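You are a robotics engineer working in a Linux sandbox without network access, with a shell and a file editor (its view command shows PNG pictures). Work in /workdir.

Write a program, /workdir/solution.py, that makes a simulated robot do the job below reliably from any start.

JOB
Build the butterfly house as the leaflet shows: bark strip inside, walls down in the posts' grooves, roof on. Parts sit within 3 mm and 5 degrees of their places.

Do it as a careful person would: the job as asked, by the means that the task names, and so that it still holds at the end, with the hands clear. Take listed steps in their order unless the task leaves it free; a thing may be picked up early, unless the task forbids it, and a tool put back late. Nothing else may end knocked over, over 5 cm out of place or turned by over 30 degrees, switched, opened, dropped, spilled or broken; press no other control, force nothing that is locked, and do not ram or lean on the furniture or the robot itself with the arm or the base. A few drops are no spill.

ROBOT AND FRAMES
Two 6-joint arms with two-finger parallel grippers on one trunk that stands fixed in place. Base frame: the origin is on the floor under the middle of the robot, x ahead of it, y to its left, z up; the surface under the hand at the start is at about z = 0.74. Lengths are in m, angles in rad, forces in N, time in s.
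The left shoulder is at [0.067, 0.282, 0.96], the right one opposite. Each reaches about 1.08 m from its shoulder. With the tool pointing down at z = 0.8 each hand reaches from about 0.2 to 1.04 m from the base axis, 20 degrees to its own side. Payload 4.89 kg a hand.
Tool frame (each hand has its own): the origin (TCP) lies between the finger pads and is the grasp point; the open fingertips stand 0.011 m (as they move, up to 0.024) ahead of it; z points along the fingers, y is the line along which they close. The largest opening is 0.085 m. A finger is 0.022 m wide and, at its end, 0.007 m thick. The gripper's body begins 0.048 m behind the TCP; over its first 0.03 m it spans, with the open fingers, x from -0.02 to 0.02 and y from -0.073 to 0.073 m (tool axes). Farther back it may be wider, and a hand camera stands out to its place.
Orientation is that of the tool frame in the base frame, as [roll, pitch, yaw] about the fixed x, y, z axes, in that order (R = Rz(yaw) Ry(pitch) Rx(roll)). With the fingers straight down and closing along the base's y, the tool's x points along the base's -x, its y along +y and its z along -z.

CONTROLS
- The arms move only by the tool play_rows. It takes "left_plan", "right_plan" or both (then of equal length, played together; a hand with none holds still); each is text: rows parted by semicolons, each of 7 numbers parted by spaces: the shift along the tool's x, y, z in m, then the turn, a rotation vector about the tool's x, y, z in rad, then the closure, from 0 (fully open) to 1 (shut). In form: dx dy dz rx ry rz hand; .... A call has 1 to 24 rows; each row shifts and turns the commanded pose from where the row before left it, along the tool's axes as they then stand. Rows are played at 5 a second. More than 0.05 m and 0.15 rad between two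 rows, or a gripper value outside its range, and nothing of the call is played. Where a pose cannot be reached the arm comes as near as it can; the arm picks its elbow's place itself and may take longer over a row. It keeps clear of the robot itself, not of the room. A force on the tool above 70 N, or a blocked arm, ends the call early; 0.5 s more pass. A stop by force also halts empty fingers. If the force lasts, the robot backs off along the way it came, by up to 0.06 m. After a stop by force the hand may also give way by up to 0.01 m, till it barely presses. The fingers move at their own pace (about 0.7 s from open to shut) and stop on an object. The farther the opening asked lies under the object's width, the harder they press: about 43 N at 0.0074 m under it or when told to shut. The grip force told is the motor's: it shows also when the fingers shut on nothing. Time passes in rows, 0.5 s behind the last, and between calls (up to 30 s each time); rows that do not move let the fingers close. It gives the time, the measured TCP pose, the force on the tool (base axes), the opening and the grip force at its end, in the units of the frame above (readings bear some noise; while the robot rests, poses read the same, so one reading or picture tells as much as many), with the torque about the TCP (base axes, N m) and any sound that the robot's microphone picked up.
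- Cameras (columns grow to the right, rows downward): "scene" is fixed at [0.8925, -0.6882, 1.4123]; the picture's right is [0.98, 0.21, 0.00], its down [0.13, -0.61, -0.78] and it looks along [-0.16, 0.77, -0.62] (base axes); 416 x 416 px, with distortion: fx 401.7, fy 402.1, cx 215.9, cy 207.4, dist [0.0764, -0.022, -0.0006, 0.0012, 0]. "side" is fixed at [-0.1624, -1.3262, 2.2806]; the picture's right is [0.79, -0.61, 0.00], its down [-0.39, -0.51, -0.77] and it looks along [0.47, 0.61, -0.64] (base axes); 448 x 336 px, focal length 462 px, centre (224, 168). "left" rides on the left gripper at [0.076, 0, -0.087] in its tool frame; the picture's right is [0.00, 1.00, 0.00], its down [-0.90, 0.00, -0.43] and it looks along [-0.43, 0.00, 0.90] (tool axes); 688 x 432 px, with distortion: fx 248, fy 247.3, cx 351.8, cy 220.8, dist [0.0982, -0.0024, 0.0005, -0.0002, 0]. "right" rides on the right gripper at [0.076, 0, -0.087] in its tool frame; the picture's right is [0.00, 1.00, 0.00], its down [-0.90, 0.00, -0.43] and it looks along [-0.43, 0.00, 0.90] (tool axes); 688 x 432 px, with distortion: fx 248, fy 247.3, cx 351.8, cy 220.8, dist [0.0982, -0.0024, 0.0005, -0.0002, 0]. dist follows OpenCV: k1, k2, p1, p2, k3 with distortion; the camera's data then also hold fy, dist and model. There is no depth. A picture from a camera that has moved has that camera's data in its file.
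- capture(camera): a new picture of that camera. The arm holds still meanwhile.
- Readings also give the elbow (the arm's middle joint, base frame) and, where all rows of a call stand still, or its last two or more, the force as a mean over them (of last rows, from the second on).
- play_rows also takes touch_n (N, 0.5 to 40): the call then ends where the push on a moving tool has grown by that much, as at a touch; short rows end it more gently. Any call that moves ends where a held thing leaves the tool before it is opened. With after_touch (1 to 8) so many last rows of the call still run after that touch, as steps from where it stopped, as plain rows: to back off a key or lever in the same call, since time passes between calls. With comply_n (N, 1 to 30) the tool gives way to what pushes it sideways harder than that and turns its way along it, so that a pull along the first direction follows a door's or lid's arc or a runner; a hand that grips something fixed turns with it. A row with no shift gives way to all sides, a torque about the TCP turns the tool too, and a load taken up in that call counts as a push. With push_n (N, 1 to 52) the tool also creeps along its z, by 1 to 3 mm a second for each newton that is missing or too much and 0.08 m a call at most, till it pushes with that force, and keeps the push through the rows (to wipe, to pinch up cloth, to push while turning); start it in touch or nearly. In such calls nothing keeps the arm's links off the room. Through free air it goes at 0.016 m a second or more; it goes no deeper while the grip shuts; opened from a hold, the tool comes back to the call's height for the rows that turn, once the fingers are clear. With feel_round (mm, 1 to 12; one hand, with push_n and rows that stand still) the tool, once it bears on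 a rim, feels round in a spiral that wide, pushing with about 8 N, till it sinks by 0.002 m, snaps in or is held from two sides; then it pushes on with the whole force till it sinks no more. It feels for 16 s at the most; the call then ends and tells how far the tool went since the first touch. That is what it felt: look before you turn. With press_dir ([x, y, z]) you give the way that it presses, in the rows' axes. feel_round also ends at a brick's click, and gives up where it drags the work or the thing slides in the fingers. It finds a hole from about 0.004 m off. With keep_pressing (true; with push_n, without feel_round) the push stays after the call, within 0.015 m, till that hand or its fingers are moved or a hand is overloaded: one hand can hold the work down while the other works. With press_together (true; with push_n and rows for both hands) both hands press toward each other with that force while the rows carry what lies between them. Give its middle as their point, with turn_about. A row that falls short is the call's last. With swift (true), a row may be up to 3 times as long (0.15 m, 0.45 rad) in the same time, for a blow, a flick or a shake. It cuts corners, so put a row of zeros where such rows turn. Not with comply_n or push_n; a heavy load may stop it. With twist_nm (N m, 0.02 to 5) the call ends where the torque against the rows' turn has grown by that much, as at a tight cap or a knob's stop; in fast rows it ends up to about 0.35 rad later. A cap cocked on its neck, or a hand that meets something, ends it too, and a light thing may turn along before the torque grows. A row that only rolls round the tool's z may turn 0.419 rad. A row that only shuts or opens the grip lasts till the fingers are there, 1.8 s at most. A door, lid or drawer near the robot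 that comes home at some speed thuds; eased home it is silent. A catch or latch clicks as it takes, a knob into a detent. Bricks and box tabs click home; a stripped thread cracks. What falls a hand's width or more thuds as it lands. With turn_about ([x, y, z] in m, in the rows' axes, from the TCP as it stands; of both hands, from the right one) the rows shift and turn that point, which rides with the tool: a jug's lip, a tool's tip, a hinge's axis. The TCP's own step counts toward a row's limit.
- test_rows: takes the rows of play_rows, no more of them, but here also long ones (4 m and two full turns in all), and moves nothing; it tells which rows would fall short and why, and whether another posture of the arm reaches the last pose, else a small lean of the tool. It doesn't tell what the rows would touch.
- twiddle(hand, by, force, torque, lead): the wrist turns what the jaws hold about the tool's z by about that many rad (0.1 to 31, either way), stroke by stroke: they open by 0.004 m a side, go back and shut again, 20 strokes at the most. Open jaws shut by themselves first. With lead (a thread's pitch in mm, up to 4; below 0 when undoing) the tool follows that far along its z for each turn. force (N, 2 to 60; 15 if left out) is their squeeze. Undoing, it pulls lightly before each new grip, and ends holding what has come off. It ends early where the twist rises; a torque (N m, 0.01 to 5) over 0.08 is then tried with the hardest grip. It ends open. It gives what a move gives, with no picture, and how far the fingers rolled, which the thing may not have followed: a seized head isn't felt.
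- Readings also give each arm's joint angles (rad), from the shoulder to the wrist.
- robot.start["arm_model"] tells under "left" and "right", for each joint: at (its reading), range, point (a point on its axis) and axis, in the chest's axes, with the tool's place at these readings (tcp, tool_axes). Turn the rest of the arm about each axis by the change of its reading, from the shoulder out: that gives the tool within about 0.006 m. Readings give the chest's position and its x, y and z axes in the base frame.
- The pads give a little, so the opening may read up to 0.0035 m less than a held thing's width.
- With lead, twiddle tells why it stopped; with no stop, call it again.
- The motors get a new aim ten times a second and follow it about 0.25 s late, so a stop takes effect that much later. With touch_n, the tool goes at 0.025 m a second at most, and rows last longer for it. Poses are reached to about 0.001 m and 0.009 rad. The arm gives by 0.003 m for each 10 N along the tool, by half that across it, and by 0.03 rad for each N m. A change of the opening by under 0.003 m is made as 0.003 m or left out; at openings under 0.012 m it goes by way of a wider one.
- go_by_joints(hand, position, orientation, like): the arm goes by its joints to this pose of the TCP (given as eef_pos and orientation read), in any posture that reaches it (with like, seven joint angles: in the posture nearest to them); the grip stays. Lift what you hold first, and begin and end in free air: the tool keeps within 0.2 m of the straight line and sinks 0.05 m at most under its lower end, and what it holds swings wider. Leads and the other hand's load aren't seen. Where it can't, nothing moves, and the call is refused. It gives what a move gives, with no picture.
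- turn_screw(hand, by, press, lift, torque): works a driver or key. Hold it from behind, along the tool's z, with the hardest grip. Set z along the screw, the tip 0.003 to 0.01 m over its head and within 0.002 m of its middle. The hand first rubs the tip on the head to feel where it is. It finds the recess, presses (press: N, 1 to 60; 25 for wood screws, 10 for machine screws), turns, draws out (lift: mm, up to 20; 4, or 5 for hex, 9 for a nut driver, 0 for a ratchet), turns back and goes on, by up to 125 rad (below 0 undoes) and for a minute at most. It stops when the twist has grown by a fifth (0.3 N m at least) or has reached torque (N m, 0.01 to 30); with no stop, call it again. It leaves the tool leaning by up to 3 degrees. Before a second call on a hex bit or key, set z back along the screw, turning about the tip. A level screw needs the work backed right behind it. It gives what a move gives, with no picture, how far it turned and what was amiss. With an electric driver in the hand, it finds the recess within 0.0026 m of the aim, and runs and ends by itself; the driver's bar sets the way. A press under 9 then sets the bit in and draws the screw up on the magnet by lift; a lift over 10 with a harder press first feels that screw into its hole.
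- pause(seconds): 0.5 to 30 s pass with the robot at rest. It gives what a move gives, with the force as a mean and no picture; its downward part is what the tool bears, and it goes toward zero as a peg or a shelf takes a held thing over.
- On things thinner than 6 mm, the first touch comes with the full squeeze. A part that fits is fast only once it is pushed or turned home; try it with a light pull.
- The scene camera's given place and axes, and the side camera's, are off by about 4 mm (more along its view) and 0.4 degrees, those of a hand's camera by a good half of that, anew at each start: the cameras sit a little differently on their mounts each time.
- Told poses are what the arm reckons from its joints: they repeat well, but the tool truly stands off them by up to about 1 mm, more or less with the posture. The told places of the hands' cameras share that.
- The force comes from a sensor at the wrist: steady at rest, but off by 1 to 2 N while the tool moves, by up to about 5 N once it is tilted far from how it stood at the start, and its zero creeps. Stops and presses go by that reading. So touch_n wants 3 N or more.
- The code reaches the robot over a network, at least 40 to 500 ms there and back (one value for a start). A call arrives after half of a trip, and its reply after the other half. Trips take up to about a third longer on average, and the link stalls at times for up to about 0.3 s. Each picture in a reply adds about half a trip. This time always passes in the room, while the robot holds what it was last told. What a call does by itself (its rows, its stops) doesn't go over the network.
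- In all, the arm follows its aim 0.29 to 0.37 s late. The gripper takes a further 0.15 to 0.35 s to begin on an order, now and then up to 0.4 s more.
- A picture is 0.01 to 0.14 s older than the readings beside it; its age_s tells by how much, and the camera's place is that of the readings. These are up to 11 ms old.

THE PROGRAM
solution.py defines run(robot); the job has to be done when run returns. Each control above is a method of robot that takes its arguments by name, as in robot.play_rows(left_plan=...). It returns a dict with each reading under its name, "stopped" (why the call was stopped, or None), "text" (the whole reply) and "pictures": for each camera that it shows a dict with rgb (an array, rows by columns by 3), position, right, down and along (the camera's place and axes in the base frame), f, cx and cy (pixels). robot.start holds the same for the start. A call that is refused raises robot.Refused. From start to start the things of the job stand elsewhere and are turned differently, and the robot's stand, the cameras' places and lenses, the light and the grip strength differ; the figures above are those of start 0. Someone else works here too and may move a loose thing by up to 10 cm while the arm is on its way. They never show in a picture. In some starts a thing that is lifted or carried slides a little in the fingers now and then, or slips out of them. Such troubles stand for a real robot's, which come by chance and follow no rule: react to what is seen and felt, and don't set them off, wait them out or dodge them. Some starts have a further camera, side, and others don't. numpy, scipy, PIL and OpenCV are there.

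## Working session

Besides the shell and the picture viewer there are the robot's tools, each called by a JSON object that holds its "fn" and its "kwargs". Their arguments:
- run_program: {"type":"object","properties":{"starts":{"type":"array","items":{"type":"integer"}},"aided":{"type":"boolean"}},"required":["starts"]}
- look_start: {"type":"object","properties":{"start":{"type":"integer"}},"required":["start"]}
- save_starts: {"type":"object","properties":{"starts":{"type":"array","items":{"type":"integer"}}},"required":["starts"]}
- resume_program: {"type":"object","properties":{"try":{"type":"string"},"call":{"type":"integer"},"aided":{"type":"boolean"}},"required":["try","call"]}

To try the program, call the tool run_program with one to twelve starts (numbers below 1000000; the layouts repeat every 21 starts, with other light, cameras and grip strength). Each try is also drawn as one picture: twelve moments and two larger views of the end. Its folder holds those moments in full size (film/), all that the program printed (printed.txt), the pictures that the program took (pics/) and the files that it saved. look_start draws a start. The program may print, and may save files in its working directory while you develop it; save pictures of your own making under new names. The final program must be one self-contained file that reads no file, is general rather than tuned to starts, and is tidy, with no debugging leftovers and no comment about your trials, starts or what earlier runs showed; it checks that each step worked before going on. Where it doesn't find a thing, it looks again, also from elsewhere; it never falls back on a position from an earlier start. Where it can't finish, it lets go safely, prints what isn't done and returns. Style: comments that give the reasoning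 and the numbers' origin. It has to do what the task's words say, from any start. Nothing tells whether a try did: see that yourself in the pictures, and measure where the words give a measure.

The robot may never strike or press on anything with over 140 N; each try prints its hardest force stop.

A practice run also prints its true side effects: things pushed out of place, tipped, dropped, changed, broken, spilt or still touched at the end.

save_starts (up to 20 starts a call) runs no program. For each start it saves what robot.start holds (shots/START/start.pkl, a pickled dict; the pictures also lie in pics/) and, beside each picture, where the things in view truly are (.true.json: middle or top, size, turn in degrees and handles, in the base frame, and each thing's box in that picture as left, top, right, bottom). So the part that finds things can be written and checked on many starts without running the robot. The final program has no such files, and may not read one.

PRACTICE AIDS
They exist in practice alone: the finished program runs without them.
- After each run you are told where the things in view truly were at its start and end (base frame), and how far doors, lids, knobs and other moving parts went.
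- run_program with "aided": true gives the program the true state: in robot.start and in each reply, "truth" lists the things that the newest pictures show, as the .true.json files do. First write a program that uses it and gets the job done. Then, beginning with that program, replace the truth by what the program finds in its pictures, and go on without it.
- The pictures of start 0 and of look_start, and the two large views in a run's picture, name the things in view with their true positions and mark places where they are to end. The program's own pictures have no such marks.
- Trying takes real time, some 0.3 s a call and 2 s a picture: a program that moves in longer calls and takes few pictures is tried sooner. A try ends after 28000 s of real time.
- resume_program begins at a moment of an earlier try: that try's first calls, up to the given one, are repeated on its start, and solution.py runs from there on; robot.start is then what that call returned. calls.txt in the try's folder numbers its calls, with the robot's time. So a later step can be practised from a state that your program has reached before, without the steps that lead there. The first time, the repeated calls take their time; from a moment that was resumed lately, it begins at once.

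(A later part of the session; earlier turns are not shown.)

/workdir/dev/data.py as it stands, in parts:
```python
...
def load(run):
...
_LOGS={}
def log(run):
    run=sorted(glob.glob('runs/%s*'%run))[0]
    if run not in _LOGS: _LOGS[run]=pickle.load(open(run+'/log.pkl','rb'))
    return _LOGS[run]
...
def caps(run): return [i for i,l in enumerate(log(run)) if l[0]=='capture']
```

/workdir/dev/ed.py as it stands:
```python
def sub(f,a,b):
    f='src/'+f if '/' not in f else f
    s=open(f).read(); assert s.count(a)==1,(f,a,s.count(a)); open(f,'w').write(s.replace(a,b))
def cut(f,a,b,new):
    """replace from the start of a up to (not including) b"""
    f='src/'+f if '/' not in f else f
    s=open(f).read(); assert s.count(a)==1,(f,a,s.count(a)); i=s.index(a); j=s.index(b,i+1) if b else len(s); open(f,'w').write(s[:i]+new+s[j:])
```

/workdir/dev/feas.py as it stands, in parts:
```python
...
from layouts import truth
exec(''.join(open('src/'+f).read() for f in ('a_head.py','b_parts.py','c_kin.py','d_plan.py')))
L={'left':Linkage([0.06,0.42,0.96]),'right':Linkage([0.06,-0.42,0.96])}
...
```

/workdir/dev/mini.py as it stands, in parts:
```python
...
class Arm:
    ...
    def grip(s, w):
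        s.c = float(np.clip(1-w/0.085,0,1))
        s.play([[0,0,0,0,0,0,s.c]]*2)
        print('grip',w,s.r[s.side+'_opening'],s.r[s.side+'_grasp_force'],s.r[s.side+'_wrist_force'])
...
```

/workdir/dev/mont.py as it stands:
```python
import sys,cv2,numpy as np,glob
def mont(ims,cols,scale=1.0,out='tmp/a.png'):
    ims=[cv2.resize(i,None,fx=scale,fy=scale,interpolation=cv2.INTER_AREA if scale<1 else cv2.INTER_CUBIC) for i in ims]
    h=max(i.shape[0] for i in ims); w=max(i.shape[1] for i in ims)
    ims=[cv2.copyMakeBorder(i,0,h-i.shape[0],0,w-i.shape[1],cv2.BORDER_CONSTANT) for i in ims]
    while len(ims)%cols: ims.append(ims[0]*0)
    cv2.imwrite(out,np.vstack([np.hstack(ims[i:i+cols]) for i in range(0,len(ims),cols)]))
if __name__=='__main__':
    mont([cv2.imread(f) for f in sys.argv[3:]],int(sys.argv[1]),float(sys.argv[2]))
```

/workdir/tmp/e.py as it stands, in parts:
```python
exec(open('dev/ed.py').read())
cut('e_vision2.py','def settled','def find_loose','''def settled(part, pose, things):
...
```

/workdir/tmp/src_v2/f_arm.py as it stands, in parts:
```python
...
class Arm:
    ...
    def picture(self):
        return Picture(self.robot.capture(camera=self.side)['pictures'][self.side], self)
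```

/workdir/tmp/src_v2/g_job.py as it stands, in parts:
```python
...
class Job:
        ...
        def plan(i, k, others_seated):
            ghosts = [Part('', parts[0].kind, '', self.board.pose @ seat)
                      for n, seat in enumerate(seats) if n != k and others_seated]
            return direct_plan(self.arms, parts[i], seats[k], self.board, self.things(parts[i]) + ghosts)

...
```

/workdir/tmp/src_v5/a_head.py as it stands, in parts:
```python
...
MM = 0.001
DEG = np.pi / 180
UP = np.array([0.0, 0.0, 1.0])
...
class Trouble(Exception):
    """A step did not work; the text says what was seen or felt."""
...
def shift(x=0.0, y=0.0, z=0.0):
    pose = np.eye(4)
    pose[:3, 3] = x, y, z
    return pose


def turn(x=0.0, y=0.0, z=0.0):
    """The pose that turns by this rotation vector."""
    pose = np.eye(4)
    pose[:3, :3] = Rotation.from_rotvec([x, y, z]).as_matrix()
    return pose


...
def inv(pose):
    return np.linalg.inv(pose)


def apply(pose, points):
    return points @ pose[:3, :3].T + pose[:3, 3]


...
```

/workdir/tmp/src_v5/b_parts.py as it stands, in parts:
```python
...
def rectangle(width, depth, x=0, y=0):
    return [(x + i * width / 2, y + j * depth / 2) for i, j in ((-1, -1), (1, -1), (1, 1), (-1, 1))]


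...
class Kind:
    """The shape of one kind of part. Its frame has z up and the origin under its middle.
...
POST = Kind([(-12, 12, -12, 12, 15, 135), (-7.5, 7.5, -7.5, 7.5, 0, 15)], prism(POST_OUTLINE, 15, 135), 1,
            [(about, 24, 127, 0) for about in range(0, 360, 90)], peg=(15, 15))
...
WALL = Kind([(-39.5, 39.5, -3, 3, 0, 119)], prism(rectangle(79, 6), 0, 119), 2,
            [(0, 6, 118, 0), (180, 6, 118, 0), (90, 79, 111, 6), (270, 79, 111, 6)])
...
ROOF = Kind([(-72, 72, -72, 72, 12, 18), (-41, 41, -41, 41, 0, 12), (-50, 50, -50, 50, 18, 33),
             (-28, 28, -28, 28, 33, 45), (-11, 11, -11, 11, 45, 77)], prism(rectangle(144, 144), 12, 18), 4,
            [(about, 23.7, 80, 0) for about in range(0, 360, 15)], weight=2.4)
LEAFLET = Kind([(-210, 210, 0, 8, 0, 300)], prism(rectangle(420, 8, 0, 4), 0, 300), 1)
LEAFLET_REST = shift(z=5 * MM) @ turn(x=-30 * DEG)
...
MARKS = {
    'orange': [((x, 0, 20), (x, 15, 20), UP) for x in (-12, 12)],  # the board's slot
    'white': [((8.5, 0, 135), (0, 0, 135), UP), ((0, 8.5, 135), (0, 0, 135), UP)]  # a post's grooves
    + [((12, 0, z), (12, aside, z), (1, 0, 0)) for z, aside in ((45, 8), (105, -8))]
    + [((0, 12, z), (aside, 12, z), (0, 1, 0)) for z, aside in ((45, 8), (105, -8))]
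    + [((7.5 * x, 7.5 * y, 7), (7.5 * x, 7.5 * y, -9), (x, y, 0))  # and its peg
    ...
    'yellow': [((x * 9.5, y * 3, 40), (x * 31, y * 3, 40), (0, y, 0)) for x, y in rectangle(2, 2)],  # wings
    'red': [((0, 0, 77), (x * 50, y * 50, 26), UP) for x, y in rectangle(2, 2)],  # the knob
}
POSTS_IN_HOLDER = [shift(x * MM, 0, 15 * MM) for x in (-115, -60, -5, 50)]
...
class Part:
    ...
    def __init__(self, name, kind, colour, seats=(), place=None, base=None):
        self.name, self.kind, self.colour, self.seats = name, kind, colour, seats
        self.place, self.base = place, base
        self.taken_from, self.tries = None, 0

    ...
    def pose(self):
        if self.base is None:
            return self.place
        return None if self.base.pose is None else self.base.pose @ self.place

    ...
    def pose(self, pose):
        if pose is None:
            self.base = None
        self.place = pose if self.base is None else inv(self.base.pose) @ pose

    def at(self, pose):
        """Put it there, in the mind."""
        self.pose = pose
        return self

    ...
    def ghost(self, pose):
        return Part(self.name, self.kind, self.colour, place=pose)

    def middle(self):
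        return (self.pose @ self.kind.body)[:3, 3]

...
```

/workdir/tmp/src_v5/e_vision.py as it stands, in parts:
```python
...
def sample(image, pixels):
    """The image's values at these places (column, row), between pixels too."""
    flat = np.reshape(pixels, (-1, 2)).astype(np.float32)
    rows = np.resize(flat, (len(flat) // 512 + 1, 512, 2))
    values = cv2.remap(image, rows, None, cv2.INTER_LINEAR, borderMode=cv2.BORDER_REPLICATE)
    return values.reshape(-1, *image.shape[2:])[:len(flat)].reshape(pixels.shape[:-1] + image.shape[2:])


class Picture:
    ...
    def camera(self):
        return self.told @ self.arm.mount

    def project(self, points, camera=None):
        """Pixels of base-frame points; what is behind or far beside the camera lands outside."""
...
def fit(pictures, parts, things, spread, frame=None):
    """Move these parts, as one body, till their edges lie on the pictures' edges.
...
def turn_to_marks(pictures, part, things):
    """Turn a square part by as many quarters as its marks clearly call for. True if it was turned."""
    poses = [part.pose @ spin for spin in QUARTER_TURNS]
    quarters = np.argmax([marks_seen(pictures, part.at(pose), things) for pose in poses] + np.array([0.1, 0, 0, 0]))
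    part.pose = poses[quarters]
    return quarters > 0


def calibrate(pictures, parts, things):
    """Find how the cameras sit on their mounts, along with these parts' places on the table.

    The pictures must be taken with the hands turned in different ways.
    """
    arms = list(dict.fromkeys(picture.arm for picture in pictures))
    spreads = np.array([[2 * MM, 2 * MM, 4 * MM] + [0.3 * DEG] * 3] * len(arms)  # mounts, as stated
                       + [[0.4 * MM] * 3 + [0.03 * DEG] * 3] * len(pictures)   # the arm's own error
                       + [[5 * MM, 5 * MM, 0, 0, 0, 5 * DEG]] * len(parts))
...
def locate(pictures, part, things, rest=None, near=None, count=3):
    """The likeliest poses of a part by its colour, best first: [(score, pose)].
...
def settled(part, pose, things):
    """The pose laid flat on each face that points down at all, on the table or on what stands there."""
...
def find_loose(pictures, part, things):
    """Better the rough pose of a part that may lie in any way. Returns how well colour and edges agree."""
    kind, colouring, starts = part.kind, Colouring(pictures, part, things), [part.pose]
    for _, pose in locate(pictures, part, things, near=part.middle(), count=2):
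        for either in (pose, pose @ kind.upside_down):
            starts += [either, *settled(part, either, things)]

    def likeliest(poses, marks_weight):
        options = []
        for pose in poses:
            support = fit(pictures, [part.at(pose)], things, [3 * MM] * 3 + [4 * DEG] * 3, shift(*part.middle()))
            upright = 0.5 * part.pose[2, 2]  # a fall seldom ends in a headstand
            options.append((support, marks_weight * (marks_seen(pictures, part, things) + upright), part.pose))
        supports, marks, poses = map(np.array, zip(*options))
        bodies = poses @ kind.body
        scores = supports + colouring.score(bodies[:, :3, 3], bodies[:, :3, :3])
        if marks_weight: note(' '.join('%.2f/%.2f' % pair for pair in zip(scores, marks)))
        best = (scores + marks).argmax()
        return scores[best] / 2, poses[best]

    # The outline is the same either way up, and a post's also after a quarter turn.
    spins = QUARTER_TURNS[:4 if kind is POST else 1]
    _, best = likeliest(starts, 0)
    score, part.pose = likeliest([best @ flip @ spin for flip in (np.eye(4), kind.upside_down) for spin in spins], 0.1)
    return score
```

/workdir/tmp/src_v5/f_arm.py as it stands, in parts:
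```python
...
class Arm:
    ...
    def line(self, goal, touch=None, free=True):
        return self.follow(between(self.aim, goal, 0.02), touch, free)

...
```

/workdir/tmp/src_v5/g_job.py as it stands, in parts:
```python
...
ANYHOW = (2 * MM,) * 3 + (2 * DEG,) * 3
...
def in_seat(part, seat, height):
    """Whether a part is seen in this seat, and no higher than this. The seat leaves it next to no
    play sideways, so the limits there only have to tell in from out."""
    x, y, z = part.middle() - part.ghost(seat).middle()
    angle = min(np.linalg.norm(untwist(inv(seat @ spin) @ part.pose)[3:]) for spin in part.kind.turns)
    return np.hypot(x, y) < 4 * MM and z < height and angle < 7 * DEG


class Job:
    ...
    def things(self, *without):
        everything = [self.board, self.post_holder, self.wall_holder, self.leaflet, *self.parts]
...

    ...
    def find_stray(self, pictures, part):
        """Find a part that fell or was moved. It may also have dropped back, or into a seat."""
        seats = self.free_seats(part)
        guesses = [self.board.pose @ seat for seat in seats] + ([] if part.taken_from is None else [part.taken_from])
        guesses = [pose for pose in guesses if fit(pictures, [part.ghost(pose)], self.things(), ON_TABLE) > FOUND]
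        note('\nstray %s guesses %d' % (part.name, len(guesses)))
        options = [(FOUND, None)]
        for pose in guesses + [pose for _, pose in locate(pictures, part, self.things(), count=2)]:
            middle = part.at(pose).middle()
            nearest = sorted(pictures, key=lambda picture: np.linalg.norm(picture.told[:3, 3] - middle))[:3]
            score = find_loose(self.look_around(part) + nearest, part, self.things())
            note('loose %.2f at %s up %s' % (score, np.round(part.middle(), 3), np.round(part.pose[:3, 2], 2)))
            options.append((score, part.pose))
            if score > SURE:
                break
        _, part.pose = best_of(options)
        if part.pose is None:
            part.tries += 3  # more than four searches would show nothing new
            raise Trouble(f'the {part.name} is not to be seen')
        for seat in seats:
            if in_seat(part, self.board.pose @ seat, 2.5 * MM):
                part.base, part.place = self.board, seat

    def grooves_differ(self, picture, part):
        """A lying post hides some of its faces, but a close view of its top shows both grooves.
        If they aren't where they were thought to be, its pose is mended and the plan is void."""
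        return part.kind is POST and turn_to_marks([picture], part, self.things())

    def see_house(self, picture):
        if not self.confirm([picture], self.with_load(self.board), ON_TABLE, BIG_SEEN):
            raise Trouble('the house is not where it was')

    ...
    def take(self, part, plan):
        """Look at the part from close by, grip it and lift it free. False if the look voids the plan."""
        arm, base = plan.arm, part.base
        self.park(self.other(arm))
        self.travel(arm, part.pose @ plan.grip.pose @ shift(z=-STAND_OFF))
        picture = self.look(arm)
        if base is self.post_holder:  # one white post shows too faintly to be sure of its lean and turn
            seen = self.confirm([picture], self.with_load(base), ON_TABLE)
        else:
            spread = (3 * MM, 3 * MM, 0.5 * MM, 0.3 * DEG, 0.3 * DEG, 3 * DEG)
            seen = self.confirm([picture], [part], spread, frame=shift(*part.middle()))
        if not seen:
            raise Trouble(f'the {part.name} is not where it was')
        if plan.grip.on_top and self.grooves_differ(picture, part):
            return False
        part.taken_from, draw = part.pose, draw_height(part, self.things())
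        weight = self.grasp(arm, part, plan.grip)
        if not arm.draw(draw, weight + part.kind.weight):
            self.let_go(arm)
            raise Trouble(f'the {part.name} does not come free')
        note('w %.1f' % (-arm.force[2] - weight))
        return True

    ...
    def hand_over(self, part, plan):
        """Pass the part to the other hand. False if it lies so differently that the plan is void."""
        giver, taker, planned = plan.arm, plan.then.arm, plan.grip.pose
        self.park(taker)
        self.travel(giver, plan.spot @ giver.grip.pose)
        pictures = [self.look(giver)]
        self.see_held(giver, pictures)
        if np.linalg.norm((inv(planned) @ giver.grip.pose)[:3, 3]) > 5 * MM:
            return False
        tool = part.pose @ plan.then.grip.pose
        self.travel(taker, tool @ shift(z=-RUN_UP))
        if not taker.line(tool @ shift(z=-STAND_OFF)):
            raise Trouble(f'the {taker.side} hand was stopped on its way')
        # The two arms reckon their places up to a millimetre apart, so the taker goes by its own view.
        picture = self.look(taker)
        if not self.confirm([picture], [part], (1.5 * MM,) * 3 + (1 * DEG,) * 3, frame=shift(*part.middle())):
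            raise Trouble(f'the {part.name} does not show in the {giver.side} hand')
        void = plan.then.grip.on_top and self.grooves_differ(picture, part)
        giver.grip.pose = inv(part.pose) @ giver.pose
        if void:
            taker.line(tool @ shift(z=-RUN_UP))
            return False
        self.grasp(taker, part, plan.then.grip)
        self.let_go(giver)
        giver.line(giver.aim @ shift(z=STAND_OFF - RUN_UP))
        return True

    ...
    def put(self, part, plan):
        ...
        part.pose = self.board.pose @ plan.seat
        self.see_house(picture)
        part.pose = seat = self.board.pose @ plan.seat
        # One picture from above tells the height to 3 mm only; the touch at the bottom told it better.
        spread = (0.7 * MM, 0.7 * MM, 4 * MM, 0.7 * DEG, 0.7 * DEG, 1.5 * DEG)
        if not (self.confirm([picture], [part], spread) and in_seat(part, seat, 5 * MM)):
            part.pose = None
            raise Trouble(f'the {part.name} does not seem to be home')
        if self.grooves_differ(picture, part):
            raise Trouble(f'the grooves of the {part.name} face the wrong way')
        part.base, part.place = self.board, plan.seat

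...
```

```bash
cd /workdir; ls runs/031_start29*/; grep -n "" runs/031_start29*/notes.txt | tail -42 | cut -c1-330 | head -24
```

```text
calls.txt
film
film.png
log.pkl
notes.txt
pics
printed.txt
solution.py
26:green wall 1 right cost 2.2 w 6 z [-0.64  0.   -0.77] [1. 0.]@360; green w 0.80 [0.3 -0.4 -0.3 -0.4 -0.3 0.1]; w 1.1; held 0.71 [0.1 -0.2 -0.3 -0.0 0.3 -0.2]; floor b 0.70 [0.7 -0.3 -0.5 0.0 0.0 0.2]; peck -2.8 0.8 h -9.4; peck 0.7 -1.3 h -10.1; peck 2.7 1.5 h -10.2; peck 2.9 -1.5 h -10.0; peck 3.6 0.1 h -10.2; again; held 0.
27:green wall 2 right cost 0.7 w 6 z [ 0.26  0.   -0.97] [1. 0.]@396; green w 0.84 [-0.4 -0.2 -0.0 0.1 0.0 0.3]; w 1.0; held 0.73 [-0.7 -1.0 -0.1 0.1 -0.1 0.1]; floor b 0.76 [-0.7 1.3 0.1 0.0 0.0 -0.1]; peck -3.6 0.0 h -8.7; peck -0.0 -0.6 h -18.4; home 1 0.0 F [0.5 0.7 1.3]; floor b 0.70 [0.1 0.2 0.2 0.0 0.0 0.1]; green w 0.71 
28:yellow wall right cost 0.0 w 6 z [ 0.26  0.   -0.97] [1. 0.]@421; yellow  0.74 [-0.3 -0.6 -0.1 -0.2 0.1 0.1]; w 1.0; held 0.73 [-0.5 -0.1 0.0 -0.2 -0.3 -0.1]; floor b 0.75 [0.8 -0.1 0.2 0.0 0.0 -0.1]; peck -3.4 -0.1 h -10.0; peck 0.7 0.0 h -17.9; home 1 -0.5 F [ 0.5 -0.2  1.5]; floor b 0.68 [0.3 0.5 -0.5 0.0 0.0 -0.1]; yellow
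29:roof left cost 0.0 w 24 z [ 0.26  0.   -0.97] [0. 0.]@448; roof 0.87 [0.5 -0.2 -0.0 -0.0 0.1 0.0]; w 2.4; DROP roof; 
30:TROUBLE the roof slipped out of the left hand@458; 
31:survey@461; floor b 0.65 [4.0 -3.7 0.4 0.0 0.0 2.8]; wall ho 0.79 [-0.3 -0.0 0.4 0.0 0.0 0.0]; post ho 0.72 [-0.2 -0.3 -0.2 0.0 0.0 0.1]; 
32:stray roof guesses 0@485; 0.55/-0.01 0.59/0.39; loose 0.30 at [0.696 0.147 0.828] up [ 0.08 -0.96  0.28]; 0.49/0.00 0.48/-0.00; loose 0.25 at [0.696 0.15  0.811] up [-0.09  1.    0.01]; 
33:TROUBLE the roof is not to be seen@507; 
34:survey@507; floor b 0.69 [0.3 -0.0 -0.1 0.0 0.0 -0.1]; wall ho 0.83 [-0.1 0.1 -0.2 0.0 0.0 0.1]; post ho 0.76 [0.2 0.2 -0.0 0.0 0.0 -0.1]; 
35:stray roof guesses 0@531; 0.66/-0.01 0.63/0.28; loose 0.31 at [0.695 0.146 0.82 ] up [ 0.08 -0.97  0.23]; 0.72/-0.04 0.74/0.40; loose 0.37 at [0.698 0.127 0.808] up [ 0.06 -0.69  0.73]; 
36:TROUBLE the roof is not to be seen@555; 
37:survey@555; floor b 0.59 [-0.4 0.4 -0.1 0.0 0.0 -0.2]; wall ho 0.81 [0.1 -0.1 -0.2 0.0 0.0 -0.1]; post ho 0.79 [0.0 -0.0 0.0 0.0 0.0 0.1]; 
38:stray roof guesses 0@578; 0.57/-0.05 0.72/0.05; loose 0.36 at [ 1.086 -0.274  0.774] up [-0.4   0.11  0.91]; 0.37/0.05 0.23/-0.05; loose 0.18 at [ 1.092 -0.324  0.766] up [0.06 0.08 1.  ]; 
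39:TROUBLE the roof is not to be seen@599; 
40:survey@599; floor b 0.68 [0.2 -0.4 0.2 0.0 0.0 0.3]; wall ho 0.79 [-0.0 0.1 0.2 0.0 0.0 -0.1]; post ho 0.73 [-0.3 -0.1 -0.2 0.0 0.0 0.0]; 
41:stray roof guesses 0@624; 0.70/-0.04 0.71/0.52; loose 0.35 at [0.697 0.138 0.818] up [ 0.05 -0.68  0.73]; 0.61/0.34 0.56/-0.02; loose 0.31 at [0.697 0.14  0.812] up [ 0.08 -0.93  0.35]; 
42:TROUBLE the roof is not to be seen@648; 
43:survey@648; floor b 0.69 [0.1 0.0 -0.1 0.0 0.0 -0.1]; wall ho 0.82 [0.1 0.1 0.0 0.0 0.0 0.1]; post ho 0.76 [0.1 0.1 0.2 0.0 0.0 -0.1]; 
44:stray roof guesses 0@672; 0.58/0.17 0.39/-0.01; loose 0.29 at [0.695 0.149 0.812] up [ 0.06 -0.98  0.19]; 1.14/-0.04 1.15/0.45; loose 0.57 at [0.699 0.109 0.792] up [ 0.05 -0.68  0.73]; 
45:roof left cost 2.2 w 24 z [-0.5   0.29 -0.82] [0. 0.]@694; roof 0.85 [-0.1 -0.1 0.0 0.0 -0.2 0.0]; 
46:TROUBLE the jaws closed to 0 mm on the roof@700; 
47:survey@703; floor b 0.61 [-0.5 -0.0 -0.3 0.0 0.0 -0.2]; wall ho 0.82 [0.0 0.1 -0.7 0.0 0.0 -0.1]; post ho 0.79 [0.1 0.1 -0.1 0.0 0.0 0.0]; 
48:roof right cost 1.6 w 24 z [-0.48  0.13 -0.87] [0. 0.]@726; roof 0.80 [-0.4 0.2 -0.2 -0.1 0.0 0.0]; 
49:TROUBLE the jaws closed to 0 mm on the roof@733; 
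```

```bash
cd /workdir; cat > tmp/e1.py <<'E'
exec(open('dev/ed.py').read())
sub('e_vision.py','''def calibrate(pictures''','''def shows_chamfers(picture, wall):
    """Whether the edge taken for a wall's top is its foot, in a picture that looks along that edge.

    Across its middle 4 mm the flat top is evenly lit to 5 %; the foot's chamfers differ by 20 %.
    """
    nearer_half = np.sign(apply(inv(wall.pose), picture.camera[:3, 3])[0])
    points = np.moveaxis(np.mgrid[15:37, -2:2.1:0.5, 119:120], 0, -1) * [nearer_half, 1, 1] * MM
    shades = sample(picture.rgb, picture.project(apply(wall.pose, points))).mean((0, 2, 3))
    return np.ptp(np.log(shades + 0.08)) > 0.12


def calibrate(pictures''')
cut('g_job.py','    def grooves_differ','    def see_house','''    def top_differs(self, picture, part, grip):
        """A lying part hides some of its faces, but a close view of its top shows a post's grooves,
        and which way up the plain wall is. If it isn't as was thought, its pose is mended."""
        if part.kind is POST and grip.on_top:
            return turn_to_marks([picture], part, self.things())
        if part.kind is WALL and part.either_way_up and grip.on_top and not grip.early:
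            part.either_way_up = False
            if shows_chamfers(picture, part):
                part.pose = part.pose @ WALL.upside_down
                return True
        return False

''')
sub('g_job.py',"if plan.grip.on_top and self.grooves_differ(picture, part):","if self.top_differs(picture, part, plan.grip):")
sub('g_job.py',"void = plan.then.grip.on_top and self.grooves_differ(picture, part)","void = self.top_differs(picture, part, plan.then.grip)")
sub('g_job.py','''        if self.grooves_differ(picture, part):
            raise Trouble(f'the grooves of the {part.name} face the wrong way')''','''        if self.top_differs(picture, part, plan.grip):
            raise Trouble(f'the {part.name} is turned the wrong way')''')
sub('g_job.py','''        for seat in seats:
            if in_seat(part, self.board.pose @ seat, 2.5 * MM):''','''        part.either_way_up = part.colour not in MARKS
        for seat in seats:
            if in_seat(part, self.board.pose @ seat, 2.5 * MM):''')
sub('b_parts.py',"self.taken_from, self.tries = None, 0","self.taken_from, self.tries, self.either_way_up = None, 0, False")
E
python tmp/e1.py; cat > tmp/u14.py <<'E'
exec(open('dev/data.py').read())
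D=pickle.load(open('tmp/edges.pkl','rb'))
prev=None
for r,c,wrong,typ,*_ in D:
    if typ=='held' and wrong: continue
    if r!=prev: _LOGS.clear(); prev=r
    job,pic=at(r,c,True); wall=job.walls[0]
    nearer_half = np.sign(apply(inv(wall.pose), pic.camera[:3, 3])[0])
    points = np.moveaxis(np.mgrid[15:37, -2:2.1:0.5, 119:120], 0, -1) * [nearer_half, 1, 1] * MM
    shades = sample(pic.rgb, pic.project(apply(wall.pose, points))).mean((0, 2, 3))
    print(r,c,wrong,typ,shows_chamfers(pic,wall),'%.2f'%np.ptp(np.log(shades + 0.08)))
E
python tmp/u14.py
```

```text
027_start14 250 False hold False 0.02
027_start14 313 True free True 0.23
027_start14 338 True seat True 0.22
027_start7 231 False hold False 0.03
027_start7 290 False free True 0.32
027_start7 516 True seat True 0.22
031_start30 287 False hold False 0.04
031_start30 360 True free True 0.38
031_start17 261 False hold False 0.02
031_start17 312 False free False 0.02
031_start17 321 False held False 0.07
031_start17 331 False seat False 0.09
031_start21 298 False hold False 0.02
031_start21 306 False held False 0.02
031_start21 316 False seat False 0.06
031_start26 351 False hold False 0.03
031_start26 359 False held False 0.06
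031_start26 371 False seat True 0.13
032_start50 124 False hold False 0.03
032_start50 132 False held False 0.02
032_start50 144 False seat False 0.06
032_start52 127 False hold False 0.02
032_start52 136 False held False 0.01
032_start52 146 False seat False 0.12
032_start53 145 False hold False 0.03
032_start53 153 False held False 0.09
032_start53 165 False seat False 0.09
032_start54 130 False hold False 0.03
032_start54 139 False held False 0.02
032_start54 155 False seat False 0.02
028_start41 189 None hold False 0.01
028_start41 199 None held False 0.03
028_start41 215 None seat False 0.10
028_start43 134 None hold False 0.02
028_start43 143 None held False 0.02
028_start43 159 None seat False 0.05
```

```bash
cd /workdir; cat > tmp/u15.py <<'E'
exec(open('dev/data.py').read())
r='031_start29'; ims=[]
for c in caps(r):
    if 672<c<=700:
        job,p=at(r,c,True); ims.append(np.ascontiguousarray(p.raw[...,::-1])); print(c,[ {k:t[k] for k in t if k not in('box',)} for t in p.rawtruth if 'roof' in t['name']])
mont(ims,2,1,'tmp/a.png')
E
python tmp/u15.py | cut -c1-400
```

```text
677 [{'name': 'red roof', 'centre': [0.699, 0.125, 0.775], 'size': [0.144, 0.144, 0.077], 'yaw': -176.0, 'tilt': 137, 'foot_top_z': [0.697, 0.852]}]
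679 [{'name': 'red roof', 'centre': [0.699, 0.125, 0.775], 'size': [0.144, 0.144, 0.077], 'yaw': -176.0, 'tilt': 137, 'foot_top_z': [0.697, 0.852]}]
682 [{'name': 'red roof', 'centre': [0.699, 0.125, 0.775], 'size': [0.144, 0.144, 0.077], 'yaw': -176.0, 'tilt': 137, 'foot_top_z': [0.697, 0.852]}]
685 [{'name': 'red roof', 'centre': [0.699, 0.125, 0.775], 'size': [0.144, 0.144, 0.077], 'yaw': -176.0, 'tilt': 137, 'foot_top_z': [0.697, 0.852]}]
687 [{'name': 'red roof', 'centre': [0.699, 0.125, 0.775], 'size': [0.144, 0.144, 0.077], 'yaw': -176.0, 'tilt': 137, 'foot_top_z': [0.697, 0.852]}]
690 [{'name': 'red roof', 'centre': [0.699, 0.125, 0.775], 'size': [0.144, 0.144, 0.077], 'yaw': -176.0, 'tilt': 137, 'foot_top_z': [0.697, 0.852]}]
692 [{'name': 'red roof', 'centre': [0.699, 0.125, 0.775], 'size': [0.144, 0.144, 0.077], 'yaw': -176.0, 'tilt': 137, 'foot_top_z': [0.697, 0.852]}]
694 [{'name': 'red roof', 'centre': [0.699, 0.125, 0.775], 'size': [0.144, 0.144, 0.077], 'yaw': -176.0, 'tilt': 137, 'foot_top_z': [0.697, 0.852]}]
696 [{'name': 'red roof', 'centre': [0.699, 0.125, 0.775], 'size': [0.144, 0.144, 0.077], 'yaw': -176.0, 'tilt': 137, 'foot_top_z': [0.697, 0.852]}]
```

```bash
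cd /workdir; sed -i 's/np.log(shades + 0.08)) > 0.12/np.log(shades + 0.08)) > 0.14/' src/e_vision.py
```

```text
(no output)
```

View /workdir/tmp/a.png

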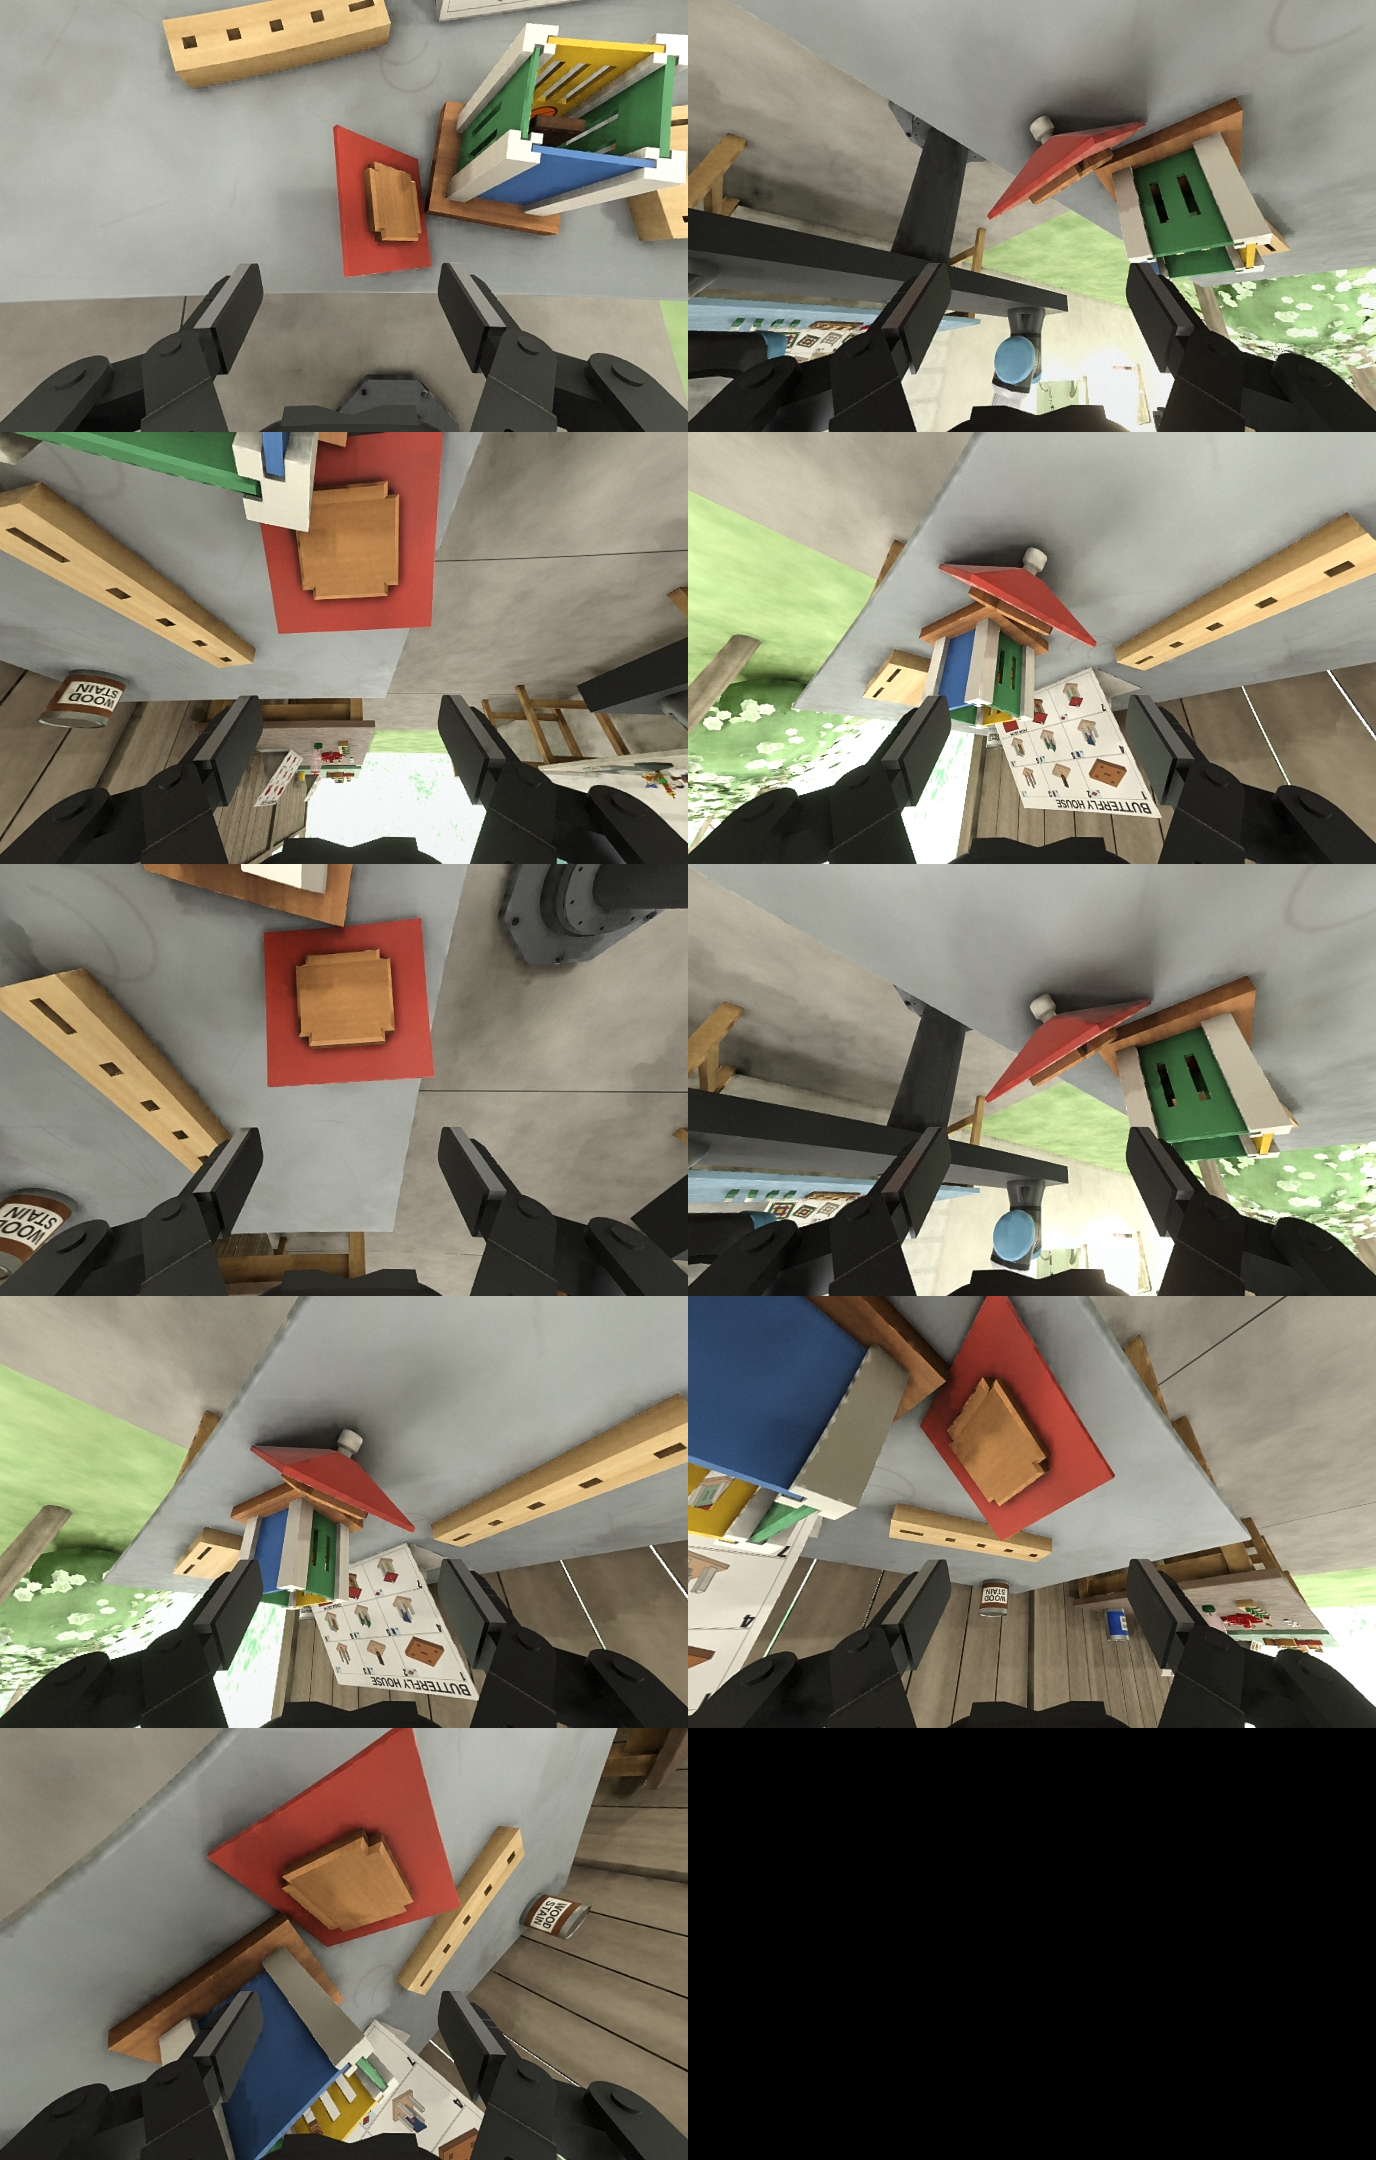

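```bash
cd /workdir; cat dev/cases.py | head -40; cat > tmp/e2.py <<'E'
exec(open('dev/ed.py').read())
sub('b_parts.py',"LEAFLET = Kind(","ROOF_ON_BACK = shift(z=62.3 * MM) @ turn(y=137 * DEG)  # it then rests on its knob and one eave\nLEAFLET = Kind(")
sub('b_parts.py',"""    'red': [((0, 0, 77), (x * 50, y * 50, 26), UP) for x, y in rectangle(2, 2)],  # the knob
""","""    'red': [((0, 0, 77), (x * 22, y * 22, 42), UP) for x, y in rectangle(2, 2)]  # the knob
    + [((x * 22, y * 22, 0), (x * 60, y * 60, 12), -UP) for x, y in rectangle(2, 2)],  # the plug
""")
sub('e_vision.py',"""            starts += [either, *settled(part, either, things)]
""","""            starts += [either, *settled(part, either, things)]
    if kind is ROOF:
        starts += [pose for _, pose in locate(pictures, part, things, ROOF_ON_BACK, part.middle())]
""")
E
python tmp/e2.py; grep -l "stray roof" runs/0[23]*/notes.txt | while read f; do echo $f; grep "stray roof" $f | cut -c1-200; done
```

```text
exec(open('dev/fallen.py').read())
NOTE=lambda t:None
def cases():
    for r,poses,names in pickle.load(open('tmp/fallen0.pkl','rb'))+pickle.load(open('tmp/fallen1.pkl','rb')):
        for name in names:
            job=Job(FakeRobot(log(r)[0][2])); ALL={t.name:t for t in [job.board,job.post_holder,job.wall_holder,job.leaflet,*job.parts]}
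            for k,(p,b) in poses.items(): ALL[k].place,ALL[k].base=p,ALL.get(b)
            for n in names:
                if n!=name: ALL[n].pose=None
            part=ALL[name]
            for step in job.steps:
                if part in step: break
                for q in step:
                    if q.base is not job.board: q.place=job.free_seats(q)[0]; q.base=job.board
            if part is job.bark:
                for q in job.posts:
                    if q.base is job.board: q.pose=None
            yield r[9:],job,part
BGR=dict(white=(255,255,255),tan=(120,170,200),orange=(60,130,230),brown=(30,50,90),red=(40,40,200),yellow=(40,220,240),green=(60,170,60),blue=(220,120,50))
def top(job,part,extra=(),R=0.25,px=380):
    im=np.full((px,px,3),130,np.uint8); c=part.middle()
    f=lambda p:np.c_[px/2-(p[:,1]-c[1])*px/2/R,px/2-(p[:,0]-c[0])*px/2/R]
    items=[(t.boxes(),BGR[t.colour] if t is not job.leaflet else (200,200,200),t is part) for t in job.things()]+[(b,None,False) for b in extra]
    S=np.array(list(itertools.product((-1,1),repeat=3)))
    for B,col,hi in sorted(items,key=lambda i:(i[1] is None,i[0].bounds()[1][:,2].max() if i[1]!=(200,200,200) else 0)):
        for P,h in zip(B.poses,B.halves):
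            H=cv2.convexHull(f(apply(P,S*h)).astype(np.int32))
            if col: cv2.fillConvexPoly(im,H,col)
            cv2.polylines(im,[H],True,(255,0,255) if hi or not col else (0,0,0),2 if hi else 1)
    return im
runs/027_start14/notes.txt
stray roof guesses 0@534; 1.62/0.85 1.59/0.00; loose 0.81 at [0.85  0.173 0.763] up [-0.15  0.04  0.99]; 
runs/027_start7/notes.txt
stray roof guesses 1@693; 1.01/0.00 1.05/0.95; loose 0.52 at [0.707 0.215 0.755] up [ 0. -0.  1.]; 
runs/028_start38/notes.txt
stray roof guesses 1@526; 1.66/0.47 1.59/0.00; loose 0.83 at [0.78  0.35  0.755] up [0. 0. 1.]; 
runs/031_start21/notes.txt
stray roof guesses 1@524; 1.65/0.46 1.61/-0.05; loose 0.82 at [0.714 0.215 0.755] up [ 0. -0.  1.]; 
stray roof guesses 1@572; 1.58/0.52 1.56/-0.05; loose 0.79 at [0.711 0.212 0.755] up [0. 0. 1.]; 
runs/031_start24/notes.txt
stray roof guesses 0@592; 1.62/0.71 1.62/-0.05; loose 0.81 at [0.738 0.221 0.755] up [0. 0. 1.]; 
runs/031_start26/notes.txt
stray roof guesses 0@859; 1.70/0.73 1.69/-0.05; loose 0.85 at [0.751 0.211 0.755] up [-0.  0.  1.]; 
runs/031_start29/notes.txt
stray roof guesses 0@485; 0.55/-0.01 0.59/0.39; loose 0.30 at [0.696 0.147 0.828] up [ 0.08 -0.96  0.28]; 0.49/0.00 0.48/-0.00; loose 0.25 at [0.696 0.15  0.811] up [-0.09  1.    0.01]; 
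stray roof guesses 0@531; 0.66/-0.01 0.63/0.28; loose 0.31 at [0.695 0.146 0.82 ] up [ 0.08 -0.97  0.23]; 0.72/-0.04 0.74/0.40; loose 0.37 at [0.698 0.127 0.808] up [ 0.06 -0.69  0.73]; 
stray roof guesses 0@578; 0.57/-0.05 0.72/0.05; loose 0.36 at [ 1.086 -0.274  0.774] up [-0.4   0.11  0.91]; 0.37/0.05 0.23/-0.05; loose 0.18 at [ 1.092 -0.324  0.766] up [0.06 0.08 1.  ]; 
stray roof guesses 0@624; 0.70/-0.04 0.71/0.52; loose 0.35 at [0.697 0.138 0.818] up [ 0.05 -0.68  0.73]; 0.61/0.34 0.56/-0.02; loose 0.31 at [0.697 0.14  0.812] up [ 0.08 -0.93  0.35]; 
stray roof guesses 0@672; 0.58/0.17 0.39/-0.01; loose 0.29 at [0.695 0.149 0.812] up [ 0.06 -0.98  0.19]; 1.14/-0.04 1.15/0.45; loose 0.57 at [0.699 0.109 0.792] up [ 0.05 -0.68  0.73]; 
runs/031_start30/notes.txt
stray roof guesses 0@666; 1.58/0.80 1.56/-0.05; loose 0.79 at [0.775 0.078 0.759] up [0.01 0.08 1.  ]; 
runs/032_start52/notes.txt
stray roof guesses 1@272; 1.59/0.53 1.56/-0.05; loose 0.79 at [0.735 0.198 0.755] up [0. 0. 1.]; 
runs/032_start56/notes.txt
stray roof guesses 0@354; 1.58/0.85 1.57/-0.05; loose 0.79 at [0.806 0.355 0.755] up [-0. -0.  1.]; 
```

```bash
cd /workdir; cat > tmp/u16.py <<'E'
exec(open('dev/data.py').read())
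import time
C=[('031_start29',485),('031_start29',531),('031_start29',624),('031_start29',672),('027_start7',693),('027_start14',534),('031_start21',524),('032_start56',354),('031_start30',666)]
prev=None
for r,c in C:
    if r!=prev: _LOGS.clear(); prev=r
    cs=caps(r); sv=[k for k in cs if k<=c][-10:]; nx=[k for k in cs if k>c][:4]
    job,_=at(r,nx[0]); 
    def pic(k):
        j,p=at(r,k); p.arm=job.arms[p.arm.side=='right']; return p
    S=[pic(k) for k in sv]; N=[pic(k) for k in nx]
    part=job.roof; part.pose=None
    g=locate(S,part,job.things(),count=2)
    print('\n',r,c,'coarse',[(round(s,2),np.round(part.ghost(p).middle(),3)) for s,p in g],[ (round(s,2),np.round(part.ghost(p).middle(),3)) for s,p in locate(S,part,job.things(),ROOF_ON_BACK,count=1)])
    middle=part.at(g[0][1]).middle()
    nearest=sorted(S,key=lambda p:np.linalg.norm(p.told[:3,3]-middle))[:3]
    s=find_loose(N+nearest,part,job.things())
    print('=> %.2f'%s,np.round(part.middle(),3),part.pose[:3,2])
E
time python tmp/u16.py
```

```text
 031_start29 485 coarse [(np.float64(0.46), array([0.7 , 0.15, 0.82])), (np.float64(0.38), array([0.69, 0.14, 0.84]))] [(np.float64(0.53), array([0.7 , 0.11, 0.79]))]
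1.15/0.27 1.11/-0.05; => 0.57 [0.7  0.11 0.79] [-0.05  0.68 -0.73]

 031_start29 531 coarse [(np.float64(0.46), array([0.71, 0.15, 0.82])), (np.float64(0.36), array([0.7 , 0.14, 0.84]))] [(np.float64(0.32), array([ 1.05, -0.28,  0.79]))]
1.12/0.19 1.07/-0.05; => 0.56 [0.7  0.11 0.79] [-0.05  0.68 -0.73]

 031_start29 624 coarse [(np.float64(0.46), array([0.69, 0.15, 0.83])), (np.float64(0.39), array([0.69, 0.16, 0.82]))] [(np.float64(0.52), array([0.7 , 0.11, 0.79]))]
1.14/0.25 1.13/0.06; => 0.57 [0.7  0.11 0.79] [-0.05  0.68 -0.73]

 031_start29 672 coarse [(np.float64(0.47), array([0.7 , 0.15, 0.84])), (np.float64(0.42), array([0.69, 0.15, 0.82]))] [(np.float64(0.3), array([ 1.05, -0.31,  0.79]))]
1.09/0.16 1.07/0.03; => 0.54 [0.7  0.11 0.79] [-0.05  0.69 -0.73]

 027_start7 693 coarse [(np.float64(0.79), array([0.74, 0.17, 0.76])), (np.float64(0.6), array([0.74, 0.17, 0.79]))] [(np.float64(0.54), array([0.73, 0.14, 0.79]))]
1.03/-0.01 1.06/0.84; => 0.53 [0.71 0.21 0.76] [ 0. -0.  1.]

 027_start14 534 coarse [(np.float64(0.79), array([0.85, 0.17, 0.77])), (np.float64(0.53), array([0.82, 0.16, 0.8 ]))] [(np.float64(0.56), array([0.83, 0.16, 0.79]))]
1.62/0.95 1.59/-0.20; => 0.81 [0.85 0.17 0.76] [-0.15  0.04  0.99]

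 031_start21 524 coarse [(np.float64(0.78), array([0.72, 0.21, 0.76])), (np.float64(0.59), array([0.73, 0.21, 0.8 ]))] [(np.float64(0.54), array([0.73, 0.2 , 0.79]))]
1.65/0.46 1.61/-0.15; => 0.82 [0.71 0.21 0.76] [ 0. -0.  1.]

 032_start56 354 coarse [(np.float64(0.74), array([0.8 , 0.35, 0.76])), (np.float64(0.53), array([0.8 , 0.33, 0.79]))] [(np.float64(0.48), array([0.79, 0.33, 0.79]))]
1.58/0.70 1.57/-0.18; => 0.79 [0.81 0.35 0.76] [-0. -0.  1.]

 031_start30 666 coarse [(np.float64(0.76), array([0.77, 0.08, 0.76])), (np.float64(0.57), array([0.76, 0.08, 0.78]))] [(np.float64(0.58), array([0.76, 0.09, 0.79]))]
1.58/0.59 1.56/0.10; => 0.79 [0.78 0.08 0.76] [0.01 0.08 1.  ]
real	1m34.136s
user	1m53.427s
sys	0m1.290s
```

```bash
cd /workdir; cat > tmp/u17.py <<'E'
exec(open('dev/data.py').read())
r='031_start29'
job,_=at(r,696,True)
def pic(k):
    j,p=at(r,k); p.arm=job.arms[p.arm.side=='right']; return p
P=[pic(k) for k in (677,679,682,685,687,690,692,694,696)]
part=job.roof; part.pose=part.pose@ROOF.upside_down
print(fit(P,[part],job.things(),ANYHOW,shift(*part.middle())),part.pose)
ims=[]
for p in (P[2],P[4],P[8]):
  for z in (0,12):
    g=np.stack(np.meshgrid(np.arange(-50,50,0.2),np.arange(-50,50,0.2)),-1)
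    pts=apply(part.pose,np.dstack([g,np.full(g.shape[:2],z)])*MM)
    im=np.ascontiguousarray(sample(p.raw,p.project(pts))[...,::-1])
    for v in (-41,41):
        k=int((v+50)/0.2)
        for s in range(0,500,20): cv2.line(im,(k,s),(k,s+4),(0,255,0),1); cv2.line(im,(s,k),(s+4,k),(0,255,0),1)
    cv2.putText(im,'z=%d cam %s'%(z,np.round(apply(inv(part.pose),p.camera[:3,3])*1000)),(5,15),0,0.5,(255,255,255),1)
    ims.append(im)
mont(ims[0::2]+ims[1::2],3,1,'tmp/a.png')
E
python tmp/u17.py
```

```text
0.7307178718780816 [[ 1.    0.06 -0.05  0.7 ]
 [ 0.08 -0.73  0.68  0.1 ]
 [ 0.   -0.69 -0.73  0.8 ]
 [ 0.    0.    0.    1.  ]]
```

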